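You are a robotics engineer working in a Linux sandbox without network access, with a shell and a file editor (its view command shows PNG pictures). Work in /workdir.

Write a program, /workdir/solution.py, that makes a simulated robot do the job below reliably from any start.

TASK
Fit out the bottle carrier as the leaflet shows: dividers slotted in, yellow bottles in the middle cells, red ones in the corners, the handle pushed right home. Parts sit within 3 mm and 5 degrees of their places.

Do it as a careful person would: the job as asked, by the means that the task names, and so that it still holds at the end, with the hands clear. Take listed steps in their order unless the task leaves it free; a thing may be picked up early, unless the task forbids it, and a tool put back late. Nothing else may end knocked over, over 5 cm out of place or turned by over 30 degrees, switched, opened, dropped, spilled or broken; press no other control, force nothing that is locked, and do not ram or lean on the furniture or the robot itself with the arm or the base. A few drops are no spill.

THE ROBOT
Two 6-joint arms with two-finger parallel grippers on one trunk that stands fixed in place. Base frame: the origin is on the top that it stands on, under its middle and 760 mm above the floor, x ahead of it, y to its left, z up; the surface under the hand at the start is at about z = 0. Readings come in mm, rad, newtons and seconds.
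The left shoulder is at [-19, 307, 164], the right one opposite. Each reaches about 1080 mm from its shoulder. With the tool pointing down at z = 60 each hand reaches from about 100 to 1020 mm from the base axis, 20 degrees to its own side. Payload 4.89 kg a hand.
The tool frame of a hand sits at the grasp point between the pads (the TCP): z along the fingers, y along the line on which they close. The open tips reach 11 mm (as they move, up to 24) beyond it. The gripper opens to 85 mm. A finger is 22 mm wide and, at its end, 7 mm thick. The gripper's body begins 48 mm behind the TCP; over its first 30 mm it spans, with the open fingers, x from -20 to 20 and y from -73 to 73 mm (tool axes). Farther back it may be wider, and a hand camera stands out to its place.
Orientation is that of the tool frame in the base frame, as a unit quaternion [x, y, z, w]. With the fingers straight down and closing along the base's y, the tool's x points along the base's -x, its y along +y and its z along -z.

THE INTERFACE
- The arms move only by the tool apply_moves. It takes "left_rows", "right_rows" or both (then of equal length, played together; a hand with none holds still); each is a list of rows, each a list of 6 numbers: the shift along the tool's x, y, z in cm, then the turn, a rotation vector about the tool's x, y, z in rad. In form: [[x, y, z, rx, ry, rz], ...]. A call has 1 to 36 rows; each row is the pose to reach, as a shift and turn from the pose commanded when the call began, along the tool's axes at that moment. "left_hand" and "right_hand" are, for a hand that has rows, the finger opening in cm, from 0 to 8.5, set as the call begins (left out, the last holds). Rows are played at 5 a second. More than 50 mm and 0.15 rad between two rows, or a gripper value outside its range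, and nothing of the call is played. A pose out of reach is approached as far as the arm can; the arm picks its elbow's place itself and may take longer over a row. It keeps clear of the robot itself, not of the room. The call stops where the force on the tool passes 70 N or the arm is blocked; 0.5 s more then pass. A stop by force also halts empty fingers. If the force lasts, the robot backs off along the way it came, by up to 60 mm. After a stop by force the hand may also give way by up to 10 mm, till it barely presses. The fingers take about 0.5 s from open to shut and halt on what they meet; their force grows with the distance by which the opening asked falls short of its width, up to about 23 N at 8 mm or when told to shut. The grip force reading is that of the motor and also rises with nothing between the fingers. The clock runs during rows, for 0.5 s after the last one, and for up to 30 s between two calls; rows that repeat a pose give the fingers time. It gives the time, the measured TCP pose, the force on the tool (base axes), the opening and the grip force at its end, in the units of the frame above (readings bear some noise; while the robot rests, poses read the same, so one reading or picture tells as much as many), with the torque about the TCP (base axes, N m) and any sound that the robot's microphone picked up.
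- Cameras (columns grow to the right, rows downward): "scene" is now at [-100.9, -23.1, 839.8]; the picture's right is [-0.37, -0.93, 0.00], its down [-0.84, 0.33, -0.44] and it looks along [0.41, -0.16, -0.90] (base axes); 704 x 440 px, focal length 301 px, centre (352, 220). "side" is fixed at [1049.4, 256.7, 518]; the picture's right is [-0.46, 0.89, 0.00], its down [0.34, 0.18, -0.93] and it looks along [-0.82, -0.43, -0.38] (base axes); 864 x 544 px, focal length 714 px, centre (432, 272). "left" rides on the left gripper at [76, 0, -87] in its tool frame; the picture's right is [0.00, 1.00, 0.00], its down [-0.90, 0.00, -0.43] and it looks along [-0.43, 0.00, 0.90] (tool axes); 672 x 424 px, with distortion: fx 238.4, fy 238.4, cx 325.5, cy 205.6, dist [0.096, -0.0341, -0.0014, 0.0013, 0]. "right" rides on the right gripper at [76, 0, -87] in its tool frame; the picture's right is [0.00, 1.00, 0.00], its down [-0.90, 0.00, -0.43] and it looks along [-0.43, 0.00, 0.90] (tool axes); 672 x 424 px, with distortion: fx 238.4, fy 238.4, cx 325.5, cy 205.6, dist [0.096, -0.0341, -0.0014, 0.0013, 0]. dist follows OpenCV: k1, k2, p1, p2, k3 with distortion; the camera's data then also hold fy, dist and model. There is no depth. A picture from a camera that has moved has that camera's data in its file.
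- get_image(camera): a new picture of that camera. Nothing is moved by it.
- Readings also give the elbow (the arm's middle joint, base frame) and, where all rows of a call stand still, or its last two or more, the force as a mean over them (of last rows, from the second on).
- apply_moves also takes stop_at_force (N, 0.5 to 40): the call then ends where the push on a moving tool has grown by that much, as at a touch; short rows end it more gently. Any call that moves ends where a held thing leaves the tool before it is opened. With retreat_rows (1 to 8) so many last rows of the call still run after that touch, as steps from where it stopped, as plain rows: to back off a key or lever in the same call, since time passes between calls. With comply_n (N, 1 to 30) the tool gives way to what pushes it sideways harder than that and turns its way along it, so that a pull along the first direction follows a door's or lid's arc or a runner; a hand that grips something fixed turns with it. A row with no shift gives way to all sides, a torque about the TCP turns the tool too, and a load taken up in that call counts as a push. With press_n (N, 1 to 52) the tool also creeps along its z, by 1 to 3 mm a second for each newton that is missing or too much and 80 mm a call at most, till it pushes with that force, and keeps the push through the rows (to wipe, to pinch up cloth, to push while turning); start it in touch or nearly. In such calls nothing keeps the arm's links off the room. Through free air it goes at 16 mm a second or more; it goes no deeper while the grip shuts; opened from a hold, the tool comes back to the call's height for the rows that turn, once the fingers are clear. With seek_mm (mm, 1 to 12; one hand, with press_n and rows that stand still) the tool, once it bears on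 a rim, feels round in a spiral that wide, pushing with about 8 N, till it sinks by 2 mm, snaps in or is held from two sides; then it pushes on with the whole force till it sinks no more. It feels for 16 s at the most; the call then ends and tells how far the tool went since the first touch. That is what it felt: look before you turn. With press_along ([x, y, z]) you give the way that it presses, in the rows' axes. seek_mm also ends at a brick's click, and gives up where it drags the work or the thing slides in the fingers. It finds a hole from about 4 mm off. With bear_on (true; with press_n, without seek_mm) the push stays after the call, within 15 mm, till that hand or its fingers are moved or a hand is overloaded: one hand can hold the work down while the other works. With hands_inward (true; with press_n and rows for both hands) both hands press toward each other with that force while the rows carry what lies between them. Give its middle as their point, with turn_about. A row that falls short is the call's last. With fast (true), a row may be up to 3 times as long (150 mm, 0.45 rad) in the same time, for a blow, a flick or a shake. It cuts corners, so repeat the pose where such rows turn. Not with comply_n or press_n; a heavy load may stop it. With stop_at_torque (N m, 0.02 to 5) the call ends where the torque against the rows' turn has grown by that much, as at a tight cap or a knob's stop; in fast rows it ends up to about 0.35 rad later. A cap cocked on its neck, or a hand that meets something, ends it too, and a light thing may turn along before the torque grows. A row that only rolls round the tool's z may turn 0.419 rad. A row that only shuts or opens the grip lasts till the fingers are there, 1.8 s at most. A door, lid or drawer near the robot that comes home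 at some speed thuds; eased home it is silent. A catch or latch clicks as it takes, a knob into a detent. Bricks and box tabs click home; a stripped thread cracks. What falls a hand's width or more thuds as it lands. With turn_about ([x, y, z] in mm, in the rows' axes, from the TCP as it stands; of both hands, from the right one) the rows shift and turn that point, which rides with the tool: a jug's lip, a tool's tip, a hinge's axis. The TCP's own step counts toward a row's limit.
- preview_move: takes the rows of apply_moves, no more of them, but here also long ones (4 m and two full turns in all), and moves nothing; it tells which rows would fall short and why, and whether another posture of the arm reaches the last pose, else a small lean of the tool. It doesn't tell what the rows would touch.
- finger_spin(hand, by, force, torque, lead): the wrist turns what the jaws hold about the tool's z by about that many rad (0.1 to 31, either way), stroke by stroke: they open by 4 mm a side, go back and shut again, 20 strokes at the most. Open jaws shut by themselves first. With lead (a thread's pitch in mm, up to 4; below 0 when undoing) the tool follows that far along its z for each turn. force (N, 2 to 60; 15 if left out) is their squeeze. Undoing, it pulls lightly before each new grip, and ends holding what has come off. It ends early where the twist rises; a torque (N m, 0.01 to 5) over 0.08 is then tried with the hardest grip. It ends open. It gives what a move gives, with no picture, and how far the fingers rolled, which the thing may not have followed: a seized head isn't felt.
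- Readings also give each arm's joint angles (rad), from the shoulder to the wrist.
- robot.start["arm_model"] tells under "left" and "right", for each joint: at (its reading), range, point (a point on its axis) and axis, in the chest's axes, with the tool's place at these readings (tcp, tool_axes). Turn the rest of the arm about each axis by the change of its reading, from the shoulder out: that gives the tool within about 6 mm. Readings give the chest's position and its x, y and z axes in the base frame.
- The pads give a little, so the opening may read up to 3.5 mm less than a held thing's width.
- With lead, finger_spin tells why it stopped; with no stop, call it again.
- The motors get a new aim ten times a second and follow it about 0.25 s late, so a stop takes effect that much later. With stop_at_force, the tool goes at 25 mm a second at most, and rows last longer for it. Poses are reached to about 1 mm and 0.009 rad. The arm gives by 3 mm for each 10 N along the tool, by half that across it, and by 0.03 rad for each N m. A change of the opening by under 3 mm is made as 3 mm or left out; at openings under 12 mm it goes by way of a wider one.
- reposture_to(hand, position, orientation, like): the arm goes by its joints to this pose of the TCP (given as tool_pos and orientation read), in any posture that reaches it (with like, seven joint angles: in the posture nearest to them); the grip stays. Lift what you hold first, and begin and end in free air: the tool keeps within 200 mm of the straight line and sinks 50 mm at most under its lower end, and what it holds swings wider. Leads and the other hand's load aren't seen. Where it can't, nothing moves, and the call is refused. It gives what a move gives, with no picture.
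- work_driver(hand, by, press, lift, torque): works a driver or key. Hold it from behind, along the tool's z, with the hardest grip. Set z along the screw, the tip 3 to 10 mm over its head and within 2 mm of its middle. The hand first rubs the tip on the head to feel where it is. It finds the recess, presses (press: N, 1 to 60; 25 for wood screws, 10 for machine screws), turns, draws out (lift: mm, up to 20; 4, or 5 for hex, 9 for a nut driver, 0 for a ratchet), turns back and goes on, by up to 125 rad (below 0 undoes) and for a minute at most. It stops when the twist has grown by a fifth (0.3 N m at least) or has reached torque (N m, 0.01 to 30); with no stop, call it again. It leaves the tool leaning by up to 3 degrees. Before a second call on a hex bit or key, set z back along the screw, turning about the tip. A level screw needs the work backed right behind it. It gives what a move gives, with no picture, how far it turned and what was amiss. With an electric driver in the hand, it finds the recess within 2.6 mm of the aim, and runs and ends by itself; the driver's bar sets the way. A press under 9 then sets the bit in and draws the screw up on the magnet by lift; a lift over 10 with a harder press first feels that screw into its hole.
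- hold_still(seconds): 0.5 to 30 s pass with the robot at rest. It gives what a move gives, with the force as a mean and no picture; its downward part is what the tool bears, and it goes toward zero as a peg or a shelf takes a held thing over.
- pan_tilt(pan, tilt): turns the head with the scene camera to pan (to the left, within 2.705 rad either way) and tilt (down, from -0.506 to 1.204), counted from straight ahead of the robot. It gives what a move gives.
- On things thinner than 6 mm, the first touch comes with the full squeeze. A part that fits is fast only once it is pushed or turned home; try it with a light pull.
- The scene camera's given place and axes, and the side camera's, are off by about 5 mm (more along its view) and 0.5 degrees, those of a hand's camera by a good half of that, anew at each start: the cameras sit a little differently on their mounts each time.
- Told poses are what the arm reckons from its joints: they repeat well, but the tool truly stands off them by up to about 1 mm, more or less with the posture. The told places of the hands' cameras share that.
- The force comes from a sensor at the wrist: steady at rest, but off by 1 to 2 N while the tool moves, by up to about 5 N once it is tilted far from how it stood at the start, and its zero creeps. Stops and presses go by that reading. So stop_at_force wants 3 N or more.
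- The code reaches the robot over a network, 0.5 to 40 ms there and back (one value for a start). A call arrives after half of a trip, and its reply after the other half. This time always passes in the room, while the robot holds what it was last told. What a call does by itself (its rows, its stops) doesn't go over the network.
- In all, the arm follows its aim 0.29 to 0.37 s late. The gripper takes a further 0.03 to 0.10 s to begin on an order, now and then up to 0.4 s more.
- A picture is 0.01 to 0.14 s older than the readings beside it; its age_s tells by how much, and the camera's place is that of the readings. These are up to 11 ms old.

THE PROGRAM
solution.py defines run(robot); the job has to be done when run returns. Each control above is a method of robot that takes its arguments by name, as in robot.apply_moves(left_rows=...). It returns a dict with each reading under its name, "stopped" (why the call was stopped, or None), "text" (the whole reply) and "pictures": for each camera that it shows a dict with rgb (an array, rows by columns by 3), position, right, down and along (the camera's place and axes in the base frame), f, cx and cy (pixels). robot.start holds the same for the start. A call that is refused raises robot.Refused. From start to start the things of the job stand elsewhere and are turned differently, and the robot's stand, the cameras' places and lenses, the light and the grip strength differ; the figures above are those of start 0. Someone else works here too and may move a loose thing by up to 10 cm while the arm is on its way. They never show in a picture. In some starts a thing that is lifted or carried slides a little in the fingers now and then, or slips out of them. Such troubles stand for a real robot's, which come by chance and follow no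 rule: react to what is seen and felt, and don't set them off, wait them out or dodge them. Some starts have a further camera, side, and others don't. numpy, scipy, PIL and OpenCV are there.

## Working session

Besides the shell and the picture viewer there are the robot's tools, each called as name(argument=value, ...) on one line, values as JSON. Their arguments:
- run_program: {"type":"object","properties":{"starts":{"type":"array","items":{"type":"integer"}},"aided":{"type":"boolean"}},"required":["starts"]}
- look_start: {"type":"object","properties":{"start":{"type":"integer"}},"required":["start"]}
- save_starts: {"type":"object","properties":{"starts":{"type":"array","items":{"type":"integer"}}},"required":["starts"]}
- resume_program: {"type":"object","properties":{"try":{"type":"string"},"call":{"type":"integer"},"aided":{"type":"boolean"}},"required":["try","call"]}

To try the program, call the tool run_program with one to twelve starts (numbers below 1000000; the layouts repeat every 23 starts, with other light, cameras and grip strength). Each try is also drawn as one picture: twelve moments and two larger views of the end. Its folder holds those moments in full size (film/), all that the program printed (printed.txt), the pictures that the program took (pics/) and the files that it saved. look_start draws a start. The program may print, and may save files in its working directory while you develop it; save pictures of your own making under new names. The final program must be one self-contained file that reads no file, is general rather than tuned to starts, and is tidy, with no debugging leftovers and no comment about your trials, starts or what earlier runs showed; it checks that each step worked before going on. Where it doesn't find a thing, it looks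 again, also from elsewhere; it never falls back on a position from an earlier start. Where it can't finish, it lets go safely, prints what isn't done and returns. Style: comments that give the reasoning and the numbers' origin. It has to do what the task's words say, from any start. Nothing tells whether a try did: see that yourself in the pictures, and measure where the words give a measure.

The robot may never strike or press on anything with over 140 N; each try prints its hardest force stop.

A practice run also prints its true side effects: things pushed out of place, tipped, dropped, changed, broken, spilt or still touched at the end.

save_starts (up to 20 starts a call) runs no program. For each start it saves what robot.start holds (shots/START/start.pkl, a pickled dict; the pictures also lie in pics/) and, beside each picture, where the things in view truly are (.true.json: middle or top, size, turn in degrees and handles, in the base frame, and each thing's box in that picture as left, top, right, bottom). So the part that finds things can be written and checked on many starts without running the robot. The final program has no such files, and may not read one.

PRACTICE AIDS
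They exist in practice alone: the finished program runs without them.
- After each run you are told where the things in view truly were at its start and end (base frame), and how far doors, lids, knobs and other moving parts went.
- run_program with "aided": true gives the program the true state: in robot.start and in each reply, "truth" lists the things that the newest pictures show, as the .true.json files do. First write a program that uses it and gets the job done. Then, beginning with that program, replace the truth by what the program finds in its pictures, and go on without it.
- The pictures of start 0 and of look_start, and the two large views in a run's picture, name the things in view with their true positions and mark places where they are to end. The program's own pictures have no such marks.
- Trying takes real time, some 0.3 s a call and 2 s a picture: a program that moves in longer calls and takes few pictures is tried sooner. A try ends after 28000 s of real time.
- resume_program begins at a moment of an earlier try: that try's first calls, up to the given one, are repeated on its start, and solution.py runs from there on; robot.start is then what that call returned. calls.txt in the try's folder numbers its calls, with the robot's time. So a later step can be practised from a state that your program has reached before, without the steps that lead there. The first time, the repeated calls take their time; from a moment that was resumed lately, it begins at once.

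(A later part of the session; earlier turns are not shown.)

```bash
cd /workdir && cat src/a_geometry.py src/b_parts.py src/h_ways.py
```

```text
from collections import namedtuple
from functools import cached_property, lru_cache, partial
from itertools import combinations_with_replacement, islice

import cv2
import numpy as np
from scipy.spatial import ConvexHull
from scipy.spatial.distance import cdist
from scipy.spatial.transform import Rotation

# ------------------------------------------------------------------ poses
# A pose is a 4 x 4 matrix in mm; angles are in degrees unless they are rotation vectors.

X, Y, Z = np.eye(3)


def unit(v):
    v = np.asarray(v, float)
    return v / np.maximum(np.linalg.norm(v, axis=-1, keepdims=True), 1e-12)


def cross(a, b):
    return np.array([a[1] * b[2] - a[2] * b[1], a[2] * b[0] - a[0] * b[2], a[0] * b[1] - a[1] * b[0]])


def pose(position=(0, 0, 0), axes=np.eye(3)):
    T = np.eye(4)
    T[:3, :3], T[:3, 3] = axes, position
    return T


def shift(x=0.0, y=0.0, z=0.0):
    return pose((x, y, z))


def rotation(vector):
    return cv2.Rodrigues(np.array(vector, float))[0]


def rotation_vector(R):
    return Rotation.from_matrix(R[:3, :3]).as_rotvec()


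def turn(axis, degrees):
    return pose(axes=rotation(unit(axis) * np.radians(degrees)))


def inverse(T):
    return pose(-T[:3, :3].T @ T[:3, 3], T[:3, :3].T)


def place(T, points):
    return np.asarray(points, float) @ T[:3, :3].T + T[:3, 3]


def heading(v):
    return np.degrees(np.arctan2(v[1], v[0]))


def angle_between(a, b):
    return np.degrees(np.arccos(np.clip(unit(a) @ unit(b), -1, 1)))


def gap(A, B):
    """How far apart two poses are: (mm, degrees)."""
    return np.linalg.norm(A[:3, 3] - B[:3, 3]), np.degrees(np.linalg.norm(rotation_vector(A[:3, :3].T @ B[:3, :3])))


def close(A, B, limits):
    return np.all(np.less(gap(A, B), limits))


def hand_down(position, yaw=0.0, lean=0.0, roll=0.0):
    """Fingers down. At yaw 0 they close along y and the camera is on the -x side; lean > 0 lifts the camera."""
    return pose(position) @ turn(Z, yaw) @ turn(Y, 180 + lean) @ turn(X, roll)


# ------------------------------------------------------------------ shapes


class Solid:
    """A convex body, as its face planes (n . p + d <= 0 inside) and its corners."""

    def __init__(self, corners):
        hull = ConvexHull(corners)
        self.corners = np.asarray(corners, float)[hull.vertices]
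        self.planes = np.unique(hull.equations.round(6) + 0.0, axis=0)
        # Planes that only touch its edges and corners make distances nearly exact there, too.
        normals = self.planes[:, :3]
        if len(normals) <= 10:
            sums = np.array([sum(some) for count in (2, 3) for some in combinations_with_replacement(normals, count)])
            normals = np.unique(unit(sums[np.linalg.norm(sums, axis=1) > 0.1]).round(6) + 0.0, axis=0)
        self.bounds = np.c_[normals, -(normals @ self.corners.T).max(1)]
        self.middle = (self.corners.min(0) + self.corners.max(0)) / 2
        self.radius = np.linalg.norm(self.corners - self.middle, axis=1).max()

    def distance(self, points):
        """Never more than the true distance; below zero inside."""
        return (points @ self.bounds[:, :3].T + self.bounds[:, 3]).max(-1)

    def hides(self, eye, points, skin):
        """Which points lie behind this body, grown by skin, as seen from the eye."""
        rays = points - eye
        start = self.planes[:, :3] @ eye + self.planes[:, 3] - skin
        rate = rays @ self.planes[:, :3].T
        rate[np.abs(rate) < 1e-9] = 1e-9
        crossing = -start / rate
        enter = np.where(rate < 0, crossing, 0).max(1)
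        leave = np.where(rate > 0, crossing, 1).min(1)
        return np.maximum(enter, 0) < np.minimum(leave, 1)


def box(xs, ys, zs):
    return Solid([(x, y, z) for x in xs for y in ys for z in zs])


def lathe(profile, sides=12):
    """A convex body of revolution about z from (radius, z) pairs; its flats touch the true surface."""
    a = np.arange(sides) * 2 * np.pi / sides
    return Solid([(r / np.cos(np.pi / sides) * c, r / np.cos(np.pi / sides) * s, z)
                  for r, z in profile for c, s in zip(np.cos(a), np.sin(a))])
# ------------------------------------------------------------------ the parts
# All sizes were measured on the parts themselves. Each part's origin is the middle of its foot, its x runs
# along its length. The handle's origin is its tip, and its z runs towards the knob.

FLOOR = 8.0             # top of the carrier's bottom
WALL_TOP = 82.0
END_INNER, END_OUTER, END_TOP = 96.0, 106.0, 220.0
HALF_INNER, HALF_OUTER = 63.0, 71.0
END_SHAPE = [(71, 0), (71, 82), (22, 179.5), (22, 212), (14, 220)]  # an end board's half width over its height
HOLE_HEIGHT = 199.0
CELL = 66.0             # 60 mm cell + 6 mm divider
SHEET, CHAMFER = 6.0, 2.0
SLOT_WIDTH, SLOT_DEPTH = 7.0, 38.0
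SHEET_SIZE = {"long": (191.0, 75.0), "short": (125.0, 92.0)}
SLOTS = {"long": (-CELL / 2, CELL / 2), "short": (0.0,)}
BOTTLE_RADIUS, BOTTLE_HEIGHT, CAP_RADIUS, CAP_FOOT, LIQUID_TOP = 28.0, 165.0, 15.4, 150.0, 108.0
ROD_RADIUS, ROD_LENGTH, KNOB_RADIUS, HANDLE_LENGTH = 8.0, 223.0, 13.0, 242.0
BOARD_TOP = 14.0        # the two boards on which the parts are laid out
CLIP_TOP = 24.0         # of the clips in which the dividers stand
CRADLE = 31.0           # height of the handle's axis on its board

# Turned shapes as (radius, z) from bottom to top. Above its filling the bottle's glass hardly shows.
FILLING = [(25, 0), (BOTTLE_RADIUS, 3), (BOTTLE_RADIUS, 86), (24, 97), (19.4, LIQUID_TOP)]
CAP = [(CAP_RADIUS, CAP_FOOT), (CAP_RADIUS, BOTTLE_HEIGHT)]
ROD = [(ROD_RADIUS - 3, 0), (ROD_RADIUS, 3), (ROD_RADIUS, ROD_LENGTH)]
KNOB = [(KNOB_RADIUS, ROD_LENGTH), (KNOB_RADIUS, HANDLE_LENGTH - 3), (KNOB_RADIUS - 3, HANDLE_LENGTH)]
TURNED = {"bottle": (FILLING, CAP), "handle": (ROD, KNOB)}


def carrier_solids():
    solids = [box((-END_INNER, END_INNER), (-HALF_INNER, HALF_INNER), (0, FLOOR))]
    for s in (-1, 1):
        xs = (s * END_INNER, s * END_OUTER)
        solids.append(box((-END_INNER, END_INNER), (s * HALF_INNER, s * HALF_OUTER), (0, WALL_TOP)))
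        solids.append(Solid([(x, t * y, z) for x in xs for t in (-1, 1) for y, z in END_SHAPE[:3]]))
        solids.append(Solid([(x, t * y, z) for x in xs for t in (-1, 1) for y, z in END_SHAPE[2:]]))
    return solids


def leaves(kind):
    """A divider's stretches between its slots, each as the (x, z) of its eight corners, anticlockwise from the foot."""
    length, height = SHEET_SIZE[kind]
    cuts = [-length / 2, *(slot + s * SLOT_WIDTH / 2 for slot in SLOTS[kind] for s in (-1, 1)), length / 2]
    return [[(a + CHAMFER, 0), (b - CHAMFER, 0), (b, CHAMFER), (b, height - CHAMFER), (b - CHAMFER, height),
             (a + CHAMFER, height), (a, height - CHAMFER), (a, CHAMFER)] for a, b in zip(cuts[::2], cuts[1::2])]


def sheet_solids(kind):
    height = SHEET_SIZE[kind][1]
    web = (0, height - SLOT_DEPTH) if kind == "long" else (SLOT_DEPTH, height - CHAMFER)
    return [*(Solid([(x, s * SHEET / 2, z) for x, z in leaf for s in (-1, 1)]) for leaf in leaves(kind)),
            box((SLOTS[kind][0] - SLOT_WIDTH, SLOTS[kind][-1] + SLOT_WIDTH), (-SHEET / 2, SHEET / 2), web)]


SOLIDS = {
    "carrier": carrier_solids(),
    "long": sheet_solids("long"),
    "short": sheet_solids("short"),
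    "bottle": [lathe([(28, 0), (28, 90), (24, 108), (14, 136)]), lathe([(16, 136), (16, BOTTLE_HEIGHT)])],
    "handle": [lathe(ROD), lathe(KNOB)],
    # The trunk's foot and the head's mast. Then bounds for what is not measured: the wall on the left, and at the
    # table's far side the leaflet, which leans back on its easel, and the tableware.
    "fixtures": [box((-130, 80), (-60, 60), (0, 115)),
                 Solid([(x + dx, dy, z) for x, z in ((0, 100), (-110, 900)) for dx in (-25, 25) for dy in (-25, 25)]),
                 box((-800, 1200), (620, 900), (0, 1300)),
                 Solid([(x, y, z) for x, z in ((490, 70), (585, 270), (700, 270), (700, 70)) for y in (-900, -150)]),
                 box((525, 700), (45, 620), (0, 95)), box((555, 700), (170, 620), (0, 215))],
}
# What blocks the view: the same bodies, but of turned parts only a core that leaves their own outline free.
OPAQUE = SOLIDS | {kind: [lathe([(0.94 * r, z) for r, z in shape]) for shape in shapes] for kind, shapes in TURNED.items()}
OPAQUE["fixtures"] = SOLIDS["fixtures"][:1]     # not the mast, as the head's camera sits on its top


class Thing:
    """Something that has been located."""

    def __init__(self, kind, where, colour=None):
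        self.kind, self.pose, self.colour = kind, where, colour
# ------------------------------------------------------------------ how each part is held and where it goes

CLEAR = END_TOP + 18            # whatever is this high passes over the carrier, the tallest of the things
HOME = END_OUTER - ROD_LENGTH   # where the handle's tip is when its knob meets the end board
# With its tip here the handle's middle of mass, 135 mm back, is in the outer half of the first hole. If it tips
# at all, its tip goes up, away from the bottles' caps.
BALANCED = -31.0
LEVEL = inverse(ON_SIDE)
LIFT = shift(0, 0, 40)          # clears the 10 mm clips even if the part slides 20 mm down in the fingers
TIGHT, AMPLE = 2.0, 12.0        # the least clearance accepted, and one beyond which more is no better


def threaded(u):
    """The handle in the line of the two holes, with its tip at u."""
    return shift(u, 0, HOLE_HEIGHT) @ ON_SIDE


# The leaflet's steps, with each part's place in the carrier's frame. Parts come in from its +y side, so far cells go first.
STEPS = [("long", None, shift(0, 0, FLOOR)),
         *(("short", None, shift(u, 0, FLOOR) @ turn(Z, 90)) for u in (CELL / 2, -CELL / 2)),
         *(("bottle", "yellow", shift(0, v, FLOOR)) for v in (-CELL / 2, CELL / 2)),
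         *(("bottle", "red", shift(u, v, FLOOR)) for u in (CELL, -CELL) for v in (-CELL / 2, CELL / 2)),
         ("handle", None, threaded(HOME))]


def across_side(z, lean, back):
    """Grips on a lying turned part at z along its axis, with the TCP short of the axis by back, and the camera on either side."""
    return [LEVEL @ hand_down((z, 0, 0), 0, lean) @ turn(Z, flip) @ shift(0, 0, -back) for flip in (0, 180)]


def across_face(z, width, depth):
    """Grips on either face of a lying divider, on a width centred at z. One corner of each finger tip dips in by depth."""
    return [shift(0, 0, z) @ turn(X, side) @ hand_down((0, 0, SHEET / 2 - depth), 0, lean) @ shift(11, 0, -tip_reach(width))
            for lean in (45, 37, 30) for side in (90, -90)]


def on_face(kind, opening):
    """Tool poses with both finger tips on the middle of a lying divider's face."""
    face = shift(0, 0, SHEET_SIZE[kind][1] / 2) @ turn(X, 90)
    return [face @ hand_down((0, 0, SHEET / 2 + tip_reach(opening)), yaw) for yaw in range(0, 360, 45)]


def by_corner(kind):
    length, height = SHEET_SIZE[kind]
    return [hand_down((length / 2 - 8, 0, height - 8), 0, lean) for lean in (45, 57, 33)]


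# grips: poses of the tool in the part's frame, the best first. spins: turns about its z after which the part is the same.
# The fingers' opening on the way to it, what they read while they hold it (the pads give), and their opening to leave it.
# feel: how far beyond the grip the fingers creep on until they touch, where its depth is too fine for a camera.
Hold = namedtuple("Hold", "grips spins opening width release feel", defaults=[0])
HOLDS = {
    # A divider is held by its top, leaning so that the camera sees both of its ends. The short one is held off
    # its middle, where the finger tips would meet the long one.
    "long": Hold([hand_down((x, 0, 74), 0, lean) for x, lean in ((0, 15), (5, 12), (15, 0))], (0, 180), 35, 6, 16),
    "short": Hold([hand_down((x, 0, 97), 0, lean) for x, lean in ((25, 25), (25, 30))], (0, 180), 35, 6, 16),
    "bottle": Hold([hand_down((0, 0, 163), 0, lean) for lean in (0, 10, -10, 20, -20, 30)], range(-180, 180, 15), 52, 27, 46),
    # By its body, near its middle of mass, and leaning towards the cap: once it is upright the hand still points down a little.
    "fallen bottle": Hold([grip for z, lean in ((45, 30), (60, 30), (60, 38), (75, 25)) for grip in across_side(z, lean, 8)],
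                          (0, 12, -12, 22, -22), 68, 54, 80),
    # A fallen divider is taken by its edges, stood on its end, and from there by its faces onto its foot. The short one
    # is wider than the jaws open, but a finger's corner fits 3.5 mm deep into its slot.
    "fallen long": Hold(across_face(37.5, 75, 4.5), (0, 180), 85, 75, 81, feel=4),
    "fallen short": Hold(across_face(65, 54, 3.5), (0, 180), 60, 54, 75, feel=4),
    **{"upended " + kind: Hold(by_corner(kind), (0, 180), 35, 6, 30) for kind in SHEET_SIZE},
    **{"pressed " + kind: Hold(on_face(kind, 45), (0, 180), 45, None, 45, feel=4) for kind in SHEET_SIZE},
    # Far enough back that the fingers are still outside the carrier when the handle is balanced in the first hole.
    "handle": Hold([grip for lean in (10, 0, -10, 18) for back in (13, 17) for grip in across_side(160, lean, back)],
                   (0, 8, -8, 16, -16, 26, -26), 36, 15.5, 40),
    # Far enough from the tip that the fingers are clear of the second end board when the handle is home.
    "threaded handle": Hold([grip for lean, back in ((0, 12), (10, 12), (-10, 12), (0, 17)) for grip in across_side(48, lean, back)],
                            (0, 15, -15), 32, 15.5, 32),
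}


def ways_in(kind, seat, height=0):
    """Ways into a seat, as the part's poses in the carrier's frame. The last but one is just inside the opening.

    They begin 20 mm beside the carrier, on the side away from the robot, and at least at this height."""
    if kind == "handle":
        # First alongside the carrier, since from before the hole the hand's camera sees neither hole nor carrier.
        before = threaded(END_OUTER + 15)
        approach = [raised(T, max(height, HOLE_HEIGHT)) for T in (shift(0, 120) @ threaded(-60), shift(0, 50) @ before, before)]
        ways = [distinct([*approach, before, threaded(END_INNER - 10), threaded(BALANCED)])]
    elif kind == "threaded handle":
        ways = [[*map(threaded, (-END_INNER + 15, -END_INNER - 10, HOME))]]
    else:
        # The long divider has only 0.5 mm to spare at each end, so it passes between the tall ends turned a little.
        # A corner bottle keeps 4 mm further from them till it is over its cell.
        asides = {"long": [turn(Z, 20), turn(Z, -20)], "short": [np.eye(4), turn(Z, 12), turn(Z, -12)],
                  "bottle": [shift(-4 * np.sign(seat[0, 3]))]}[kind]
        low, inside = (113, 65) if kind == "bottle" else (93, 70)   # low is 13 mm over the short dividers, or 11 over the walls
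        ways = []
        for aside in asides:
            above = raised(seat @ aside, max(height, low))
            beside = shift(0, HALF_OUTER + 20 - (place_balls(above, PART_BALLS[kind]) @ (0, 1, 0, -1)).min())
            ways.append(distinct([beside @ above, above, raised(above, low), raised(seat, low), raised(seat, inside), seat]))
    return [[T @ turn(Z, spin) for T in way] for way in ways for spin in HOLDS[kind].spins]


def open_ways(kind, seat, frame, others):
    """The ways into a seat that the part itself has room to begin: low ones, or else those over what stands before it."""
    for height in (0, CLEAR):
        ways = [way for way in ways_in(kind, seat, height)
                if clearance(np.vstack([place_balls(frame @ T, PART_BALLS[kind]) for T in straight(*way[:2], 9)]), others) > TIGHT]
        if ways:
            break
    return ways


def ways_down(spots, attitude=np.eye(4)):
    """Ways to stand a part on any of these spots, in the base frame."""
    ends = [pose(spot) @ turn(Z, spin) @ attitude for spot in spots for spin in range(0, 360, 20)]
    return [[LIFT @ end, end] for end in ends]


def over(T, least=0):
    """The tool's pose straight above T, and at least so much, at which the finger tips clear everything."""
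    return raised(T, max(T[2, 3] + least, CLEAR + 30))


def aloft(kind, T):
    """A part's pose straight above T at which it clears everything."""
    return shift(0, 0, max(CLEAR - lowest(place_balls(T, PART_BALLS[kind])), 0)) @ T


Plan = namedtuple("Plan", "hand hold way")      # hold: the tool's pose in the part's frame


def merit(body, hand, path, opening, part):
    """The room along a path of tool poses, less a little for a hand that is rolled sideways. Below TIGHT it won't do."""
    if any(body.arms[hand].joints(T, spare=1) is None for T in path) or any(close(path[-1], T, (12, 8)) for T in body.shunned):
        return -np.inf
    poses = [T for A, B in zip(path, path[1:]) for T in straight(A, B, int(gap(A, B)[0] / 30) + 2)]
    ground = np.clip(lowest(place_balls(part.pose, PART_BALLS[part.kind])), 0, BOARD_TOP)    # the table or a board
    room = body.room(hand, poses[::-1], opening, but=[part], ground=ground, need=TIGHT)
    return min(room, AMPLE) - 6 * abs(path[-1][2, 1]) if room >= TIGHT else -np.inf


def choose(body, hands, part, hold, frame, ways, carried=True):
    """The roomiest plan to take a part and bring it along one of the ways (given in frame), with its score."""
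    best, most = None, -np.inf
    for hand in hands:
        arm = body.arms[hand]
        for rank, grip in enumerate(hold.grips):
            if most >= AMPLE - 1.5 - 0.4 * rank:
                break
            takes = [turn(Z, spin) @ grip for spin in hold.spins]
            takes = [(merit(body, hand, [over(part.pose @ take), part.pose @ take], hold.opening, part), take) for take in takes]
            takes = [(room, take, arm.joints(over(part.pose @ take))[5]) for room, take in takes if room > -np.inf]
            puts = [(merit(body, hand, [frame @ T @ grip for T in way], hold.release + 4, part), way) for way in ways if takes]
            puts = [(room, way, arm.joints(frame @ way[0] @ grip)[5]) for room, way in puts if room > -np.inf]
            # Each radian that the wrist has to roll counts as a little less room, and more so with a load.
            pairs = [(min(room, later) - 0.4 * rank - 0.2 * abs(roll) - 0.5 * abs(roll - then), take, way)
                     for room, take, roll in takes for later, way, then in puts]
            for score, take, way in sorted(pairs, key=lambda pair: -pair[0])[:6]:
                ends = LIFT @ part.pose @ take, frame @ way[0] @ grip
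                if score > most and (not carried or body.route(hand, *ends, hold.width, (part, take), body.parked[OTHER[hand]])):
                    # The way is made to fit the part's own frame, whichever spin it is taken at.
                    best, most = Plan(hand, take, [T @ grip @ inverse(take) for T in way]), score
        if best:
            break
    return most, best
```

```bash
cd /workdir && cat src/c_arm.py src/d_motion.py
```

```text
# ------------------------------------------------------------------ the arms

HANDS = ("left", "right")
SIDE = {"left": 1, "right": -1}
OTHER = {"left": "right", "right": "left"}


def beads(a, b, radius, spacing):
    """Balls (x, y, z, radius) in a row from a to b."""
    n = max(2, int(np.ceil(np.linalg.norm(np.subtract(b, a)) / spacing)) + 1)
    return np.c_[np.linspace(a, b, n), np.full(n, radius)]


def place_balls(T, balls):
    return np.c_[place(T, balls[:, :3]), balls[:, 3]]


def lowest(balls):
    return (balls[:, 2] - balls[:, 3]).min()


def tip_reach(opening):
    """How far the finger tips reach beyond the TCP: 24 mm shut, 11 mm open."""
    return 24 - 13 * (opening / 85) ** 2.5


def finger_balls(opening):
    """The two finger tips: 22 mm wide, 7 mm thick at the end and 14 mm thick from 6 mm further up."""
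    tip, w = tip_reach(opening), opening / 2
    rows = [beads((x, s * (w + 3.5), tip - 3), (x, s * (w + 3.5), tip - 35), 3.5, 6) for s in (-1, 1) for x in (-7.5, 0, 7.5)]
    rows += [beads((0, s * (w + 8), tip - 12), (0, s * (w + 8), tip - 40), 7, 7) for s in (-1, 1)]
    return np.vstack(rows)


def hand_balls(opening):
    """The gripper behind its finger tips, with the camera on +x and the plug housing on -x."""
    tip, w = tip_reach(opening), opening / 2
    knuckle = np.array([0, 57 + 9 * (opening / 85) ** 0.7, -66 - 22 * opening / 85])
    rows = []
    for s in (-1, 1):
        mirror = np.array([1, s, 1])
        for x in (-7, 7):
            rows.append(beads(mirror * (x, w + 8, tip - 46), mirror * (x, w + 24, tip - 51), 8, 8))
            rows.append(beads(mirror * (1.5 * x, w + 9, tip - 52), mirror * (1.5 * x, 14, -76), 10, 10))
            rows.append(beads(mirror * (x, w + 26, tip - 52), mirror * knuckle + (x, 0, 0), 8, 9))
            rows.append(beads(mirror * (1.8 * x, 4, -62), mirror * (1.8 * x, 14, -62), 9, 10))
        rows.append(beads(mirror * knuckle, mirror * (0, 30, -90), 10, 10))
        rows.append(beads(mirror * (0, 8, -68), mirror * (0, 26, -92), 19, 12))
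        rows.append(beads((-46, 6 * s, -95), (-46, 6 * s, -115), 14, 10))
        rows.append(beads((76, 5 * s, -100), (87, 5 * s, -104), 17, 10))
        rows.append(beads((20, 20 * s, -118), (-20, 20 * s, -118), 15, 13))
    rows += [beads((35, 0, -124), (72, 0, -108), 9, 10), beads((0, 0, -135), (0, 0, -200), 39, 16)]
    return np.vstack(rows)


@lru_cache(maxsize=None)
def gripper_balls(opening):
    return np.vstack([finger_balls(opening), hand_balls(opening)])


def sheet_balls(size):
    return np.vstack([beads((3 - size[0] / 2, 0, z), (size[0] / 2 - 3, 0, z), 3, 9) for z in np.linspace(3, size[1] - 3, 4)])


PART_BALLS = {
    "long": sheet_balls(SHEET_SIZE["long"]),
    "short": sheet_balls(SHEET_SIZE["short"]),
    "bottle": np.vstack([beads((0, 0, 28), (0, 0, 88), 28, 12), beads((0, 0, 120), (0, 0, 150), 16, 10),
                         [(21 * np.cos(a), 21 * np.sin(a), 7, 7) for a in np.arange(12) * np.pi / 6]]),
    "handle": np.vstack([beads((0, 0, 8), (0, 0, ROD_LENGTH), ROD_RADIUS, 10), [(0, 0, 231, KNOB_RADIUS)]]),
}


class Arm:
    """Kinematics of one arm in its usual posture (elbow up, wrist ahead), sized from robot.start["arm_model"]."""

    def __init__(self, hand, model, chest):
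        self.side = SIDE[hand]
        points, axes = np.array(model["point"]), np.array(model["axis"])
        self.base = points[0] + chest
        self.range = np.delete(np.array(model["range"]), 2, axis=0)
        across = unit(axes[1])
        self.upper = np.linalg.norm(np.cross(points[3] - points[1], across))
        self.fore = np.linalg.norm(np.cross(points[4] - points[3], across))
        self.shoulder_out, self.fore_out, self.wrist_out = (abs((points[k] - points[0]) @ across) for k in (1, 4, 5))
        self.wrist = abs((points[6] - points[5]) @ axes[5])
        self.hand = abs((np.array(model["tcp"]) - points[5]) @ axes[6])

    def frame(self, pan):
        """The arm's forward direction and the direction in which its shoulder stands out."""
        h = -self.side * pan
        return np.array([np.cos(h), np.sin(h), 0]), self.side * np.array([np.sin(h), -np.cos(h), 0])

    def joints(self, T, spare=0.4):
        """The six joint angles for this tool pose, or None where it is out of reach or near a joint's end.

        spare scales the margins: plans ask for all of them, so that small corrections later stay within reach."""
        along = T[:3, 2]
        centre = T[:3, 3] - self.hand * along - self.base
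        reach = np.hypot(*centre[:2])
        if reach < self.wrist_out + 25 * spare:
            return None
        pan = -self.side * np.arctan2(centre[1], centre[0]) - np.arcsin(self.wrist_out / reach)
        ahead, out = self.frame(pan)
        if abs(along @ out) > 1 - 0.07 * spare:     # up to 20 degrees from the wrist's singular posture
            return None
        link = unit(-self.side * cross(along, out))
        forward, up = (centre - self.wrist * link) @ ahead, centre[2] - self.wrist * link[2]
        cosine = (forward ** 2 + up ** 2 - self.upper ** 2 - self.fore ** 2) / (2 * self.upper * self.fore)
        if abs(cosine) > 1 - 0.05 * spare:          # up to 18 degrees from a straight or folded elbow
            return None
        elbow = np.arccos(cosine)
        lift = np.arctan2(forward, up) - np.arctan2(self.fore * np.sin(elbow), self.upper + self.fore * cosine)
        pitch = lift + elbow - np.arctan2(link @ ahead, link[2]) + np.pi / 2
        roll = -self.side * np.arctan2(T[:3, 1] @ link, -T[:3, 0] @ link)
        q = np.array([pan, lift, elbow, pitch, np.arccos(along @ out), roll])
        return q if np.all((q > self.range[:, 0] + 0.08 * spare) & (q < self.range[:, 1] - 0.08 * spare)) else None

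    def skeleton(self, q):
        """The direction in which the shoulder stands out, the elbow, the forearm's end and the wrist link's direction."""
        ahead, out = self.frame(q[0])
        elbow = self.base + self.upper * (np.sin(q[1]) * ahead + np.cos(q[1]) * Z)
        end = elbow + self.fore * (np.sin(q[1] + q[2]) * ahead + np.cos(q[1] + q[2]) * Z)
        slope = q[1] + q[2] - q[3] + np.pi / 2
        return out, elbow, end, np.sin(slope) * ahead + np.cos(slope) * Z

    def tool(self, q):
        out, _, end, link = self.skeleton(q)
        along = np.cos(q[4]) * out - self.side * np.sin(q[4]) * cross(out, link)
        y = -self.side * np.sin(q[5]) * link - np.cos(q[5]) * cross(along, link)
        return pose(end + self.wrist_out * out + self.wrist * link + self.hand * along, np.array([cross(y, along), y, along]).T)

    def links(self, q):
        """Balls that cover the arm (radii of a UR5e's housings): foot to elbow, and forearm to wrist."""
        out, elbow, end, link = self.skeleton(q)
        wrist = end + self.wrist_out * out
        inner = [beads(self.base * (1, 1, 0) + 60 * Z, self.base + 15 * Z, 64, 40),
                 beads(self.base, self.base + (self.shoulder_out + 20) * out, 62, 25),
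                 beads(self.base + self.shoulder_out * out, elbow + self.shoulder_out * out, 52, 40),
                 beads(elbow + 15 * out, elbow + (self.shoulder_out + 10) * out, 60, 40)]
        outer = [beads(elbow + self.fore_out * out, end + self.fore_out * out, 42, 35),
                 beads(end - 15 * out, wrist, 43, 30), beads(wrist - 15 * link, wrist + self.wrist * link, 43, 30)]
        return np.vstack(inner), np.vstack(outer)


def clearance(balls, things, beyond=60.0):
    """The least distance from the balls to the things; beyond where all are farther."""
    least = beyond
    for thing in things:
        local = (balls[:, :3] - thing.pose[:3, 3]) @ thing.pose[:3, :3]
        for solid in SOLIDS[thing.kind]:
            near = np.linalg.norm(local - solid.middle, axis=1) - balls[:, 3] - solid.radius < least
            if near.any():
                least = min(least, (solid.distance(local[near]) - balls[near, 3]).min())
    return least


def ball_gap(a, b):
    return (cdist(a[:, :3], b[:, :3]) - a[:, None, 3] - b[None, :, 3]).min()
# ------------------------------------------------------------------ moving

# A parked hand is high up and points ahead, which keeps its whole arm out of the other one's way.
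PARK = {hand: hand_down((400, 286 * SIDE[hand], 730), 0, -60) for hand in HANDS}
ARM_GAP = 55.0          # the controller halts when the model's balls of the two arms are 36 mm apart
SELF_GAP = 25.0
HEIGHTS = (300, 350, 410, 480, 560)     # of the tool, for ways over things


class Stuck(Exception):
    """The job cannot go on from here."""


def raised(T, z):
    return pose((T[0, 3], T[1, 3], z), T[:3, :3])


def between(A, B, share):
    turned = rotation(share * rotation_vector(A[:3, :3].T @ B[:3, :3]))
    return pose(A[:3, 3] + share * (B[:3, 3] - A[:3, 3]), A[:3, :3] @ turned)


def straight(A, B, count):
    return [between(A, B, share) for share in np.linspace(0, 1, count)]


def distinct(poses):
    return [poses[0], *(B for A, B in zip(poses, poses[1:]) if max(gap(A, B)) > 0.01)]


def level_swing(arm, A, B):
    """A straight way from A to B (a function of the share covered) that turns about the vertical, so that a load stays
    upright. It turns whichever way the wrist's range allows. None if neither does."""
    least = (heading(B[:3, 1]) - heading(A[:3, 1]) + 180) % 360 - 180
    for yaw in (least, least - np.copysign(360, least)):
        def at(share):
            axes = (turn(Z, share * yaw) @ between(A, turn(Z, -yaw) @ B, share))[:3, :3]
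            return pose(A[:3, 3] + share * (B - A)[:3, 3], axes)

        joints = [arm.joints(at(share)) for share in np.linspace(0, 1, 25)]
        if all(q is not None for q in joints) and np.abs(np.diff(joints, axis=0)).max() < 1:
            return at
    return None


def glide(arm, A, B, step=45.0, twist=7.5, loaded=False):
    """Poses from A to B, at most step mm and twist degrees apart, that start and end gently. None if out of reach.

    A short way is straight. A long one with an empty hand is even in the joints, which keeps it within their ranges."""
    qa, qb = arm.joints(A), arm.joints(B, spare=0.7)
    if qa is None or qb is None:
        return None
    if gap(A, B)[1] < 35 and np.linalg.norm((B - A)[:2, 3]) < 180 and abs(qb[5] - qa[5]) < 2:
        at, shares = partial(between, A, B), np.linspace(0, 1, 2)
    else:
        at, shares = level_swing(arm, A, B) if loaded else lambda share: arm.tool(qa + share * (qb - qa)), np.linspace(0, 1, 25)
    if at is None:
        return None
    coarse = [at(share) for share in shares]
    effort = np.cumsum([0] + [np.max(np.divide(gap(P, Q), (step, twist))) + 1e-6 for P, Q in zip(coarse, coarse[1:])])
    count = int(np.ceil(effort[-1])) + 2
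    speed = np.minimum(3, np.minimum(np.arange(count) + 1, count - np.arange(count)))
    return [at(share) for share in np.interp(np.cumsum(speed) / speed.sum() * effort[-1], effort, shares)]


def empty_ways(start, goal):
    """Ways for an empty hand, the lowest first. Near its own foot an arm has little room, so some bend outwards."""
    ways = [[start, goal]]
    for z in (max(start[2, 3], goal[2, 3]), *HEIGHTS):
        up, over = raised(start, max(z, start[2, 3])), raised(goal, max(z, goal[2, 3]))
        outside = hand_down((420, (start[1, 3] + goal[1, 3]) / 2, max(up[2, 3], over[2, 3])))
        ways += [[start, up, over, goal], [start, up, outside, over, goal]]
    return ways


def loaded_ways(start, goal, balls, things):
    """Ways for a hand with a part (its balls in the tool's frame): low, and over the free table before the carrier
    rather than over other things, so that a part that slips does no harm and can be taken again."""

    def exposure(way):
        """The way's length, with each mm counted up to 21 times where the part is over a thing or within 20 mm of it."""
        total = 0
        for A, B in zip(way, way[1:]):
            shadows = np.linspace(place(A, balls[:, :3]), place(B, balls[:, :3]), 16) * (1, 1, 0) + 30 * Z
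            distances = [solid.distance(place(inverse(thing.pose), shadows)) for thing in things for solid in SOLIDS[thing.kind]]
            room = (np.min(distances, axis=0) - balls[:, 3]).min(1)
            total += np.linalg.norm((B - A)[:2, 3]) * np.mean(1 + np.clip(20 - room, 0, 20))
        return total

    # Beyond x = 430 the hand would come too near to the far side of the table.
    lanes = [[start, pose((x, start[1, 3] + aside, 0), start[:3, :3]), pose((x, goal[1, 3], 0), goal[:3, :3]), goal]
             for x in (min(goal[0, 3], 430), 400, 430) for aside in range(-120, 121, 30)]
    lanes = sorted([[start, goal], *lanes], key=exposure)[:3] + [[start, goal]]
    return [[start, *(raised(T, z) for T in lane), goal]
            for lane in lanes for z in sorted((start[2, 3], goal[2, 3], *HEIGHTS)) if z >= start[2, 3]]


class Body:
    """The two arms. Long moves are checked against the things that are known before they are played."""

    def __init__(self, robot):
        self.robot, self.now = robot, robot.start
        self.arms = {hand: Arm(hand, self.now["arm_model"][hand], np.array(self.now["chest position"])) for hand in HANDS}
        self.aim = {hand: self.tool(hand) for hand in HANDS}    # the commanded pose, from which rows count
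        self.things = []                                        # all that has been located
        self.shunned = []                                       # tool poses short of which the fingers met something
        self.load = {hand: None for hand in HANDS}              # (thing, the tool's pose in the thing's frame)
        self.parked = {hand: np.vstack([*arm.links(arm.joints(PARK[hand])), place_balls(PARK[hand], gripper_balls(85))])
                       for hand, arm in self.arms.items()}

    def tool(self, hand):
        return pose(self.now[hand + "_tool_pos"], Rotation.from_quat(self.now[hand + "_orientation"]).as_matrix())

    def width(self, hand):
        return self.now[hand + "_width"]

    def joints(self, hand):
        return np.delete(self.now[hand + "_joint angles"], 2)   # the third entry is a dummy

    def balls(self, hand):
        """The whole arm as it stands."""
        return np.vstack([*self.arms[hand].links(self.joints(hand)), place_balls(self.tool(hand), gripper_balls(self.width(hand)))])

    def room(self, hand, poses, opening, load=None, but=(), ground=0.0, need=-np.inf, other=None):
        """The least clearance of the arm, its hand and its load over these tool poses; gives up below need.

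        The other arm counts as parked, unless its balls are given."""
        things = [thing for thing in self.things if thing not in but and not (load and thing is load[0])]
        other = self.parked[OTHER[hand]] if other is None else other
        own = gripper_balls(opening)
        if load:
            own = np.vstack([own, place_balls(inverse(load[1]), PART_BALLS[load[0].kind])])
        least = 40.0
        for T in poses:
            q = self.arms[hand].joints(T)
            if q is None:
                return -np.inf
            inner, outer = self.arms[hand].links(q)
            front = np.vstack([outer, place_balls(T, own)])
            least = min(clearance(np.vstack([inner, front]), things, least), lowest(front) - ground + 1,
                        ball_gap(inner, front[len(outer):]) - SELF_GAP, ball_gap(other, np.vstack([inner, front])) - ARM_GAP)
            if least < need:
                break
        return least

    def play(self, hand, poses, opening=None, touch=None):
        """One call. Returns None if the hand got there, else "touched", "lost" or "short"."""
        back = inverse(self.aim[hand])
        call = {hand + "_rows": [[*map(float, (back @ T)[:3, 3] / 10), *map(float, rotation_vector(back @ T))] for T in poses]}
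        if opening is not None:
            call[hand + "_hand"] = float(opening) / 10
        if touch:
            call["stop_at_force"] = touch
        self.now = self.robot.apply_moves(**call)
        stopped, off = self.now["stopped"], gap(self.tool(hand), poses[-1])
        if stopped or off[0] > 8 or off[1] > 3:
            self.aim[hand] = self.tool(hand)
            return "short" if not stopped else "lost" if "left the tool" in stopped else "touched"
        # Rows count from the controller's own aim, which is not told; leaning on the reading keeps ours from drifting.
        self.aim[hand] = between(poses[-1], self.tool(hand), 0.3)
        return None

    def follow(self, hand, legs, opening=None, touch=None):
        """Play lists of poses, as many to a call as fit. The last row is repeated, as the arm lags by a third of a second."""
        calls = [[]]
        for leg in legs:
            for piece in np.array_split(np.array(leg), len(leg) // 36 + 1):
                if len(calls[-1]) + len(piece) > 35:
                    calls.append([])
                calls[-1] += list(piece)
        for poses in calls:
            trouble = self.play(hand, poses + poses[-1:], opening, touch)
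            if trouble:
                return trouble
        return None

    def legs(self, hand, start, goals, load, step=45.0, twist=7.5):
        legs = [glide(self.arms[hand], A, B, step, twist, bool(load)) for A, B in zip([start, *goals], goals)]
        return None if any(leg is None for leg in legs) else legs

    def go(self, hand, *goals, step=45.0, twist=7.5, opening=None, touch=None):
        """Straight from pose to pose, unchecked: for short moves whose room was checked when they were chosen."""
        legs = self.legs(hand, self.aim[hand], goals, self.load[hand], step, twist)
        return "short" if legs is None else self.follow(hand, legs, opening, touch)

    def grip(self, hand, opening):
        """Four rows and the half second after them cover the fingers' travel and their latest start."""
        return self.play(hand, [self.aim[hand]] * 4, opening)

    def route(self, hand, start, goal, opening, load, other):
        """Legs of the first way to the goal that keeps 15 mm clear (or as much as its ends do), else of the clearest."""
        room = partial(self.room, hand, opening=opening, load=load, ground=CLIP_TOP, other=other)
        wanted = min(15.0, room([start, goal]) - 1)
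        if load:
            balls = place_balls(inverse(load[1]), PART_BALLS[load[0].kind][::4])
            ways = loaded_ways(start, goal, balls, [thing for thing in self.things if thing is not load[0]])
        else:
            ways = empty_ways(start, goal)
        best, most = None, min(5.0, wanted - 2)
        for way in ways:
            legs = self.legs(hand, start, distinct(way)[1:] or [goal], load, 30 if load else 45)
            least = -np.inf if legs is None else room(sum(legs, []), need=most)
            if least > most:
                best, most = legs, least
                if least >= wanted:
                    break
        return best

    def travel(self, hand, goal, opening=None, touch=None):
        """Go to the goal round everything that is known, after sending the other arm away. Returns as play does."""
        if goal is not PARK[hand]:
            self.park(OTHER[hand])
        legs = self.route(hand, self.aim[hand], goal, max(self.width(hand), opening or 0), self.load[hand], self.balls(OTHER[hand]))
        return "short" if legs is None else self.follow(hand, legs, opening, touch)

    def park(self, hand):
        if gap(self.tool(hand), PARK[hand])[0] < 20:
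            return
        usual = self.arms[hand].joints(self.tool(hand))
        if usual is None or np.abs(usual - self.joints(hand)).max() > 0.2:
            self.reposture(hand, PARK[hand])
        elif self.travel(hand, PARK[hand]):
            raise Stuck(f"the {hand} arm could not get out of the way")

    def reposture(self, hand, goal):
        """From an unusual posture, by the joints, into the usual one."""
        self.now = self.robot.reposture_to(hand=hand, position=goal[:3, 3].tolist(),
                                           orientation=Rotation.from_matrix(goal[:3, :3]).as_quat().tolist(),
                                           like=np.insert(self.arms[hand].joints(goal), 2, 0).tolist())
        self.aim[hand] = self.tool(hand)
```

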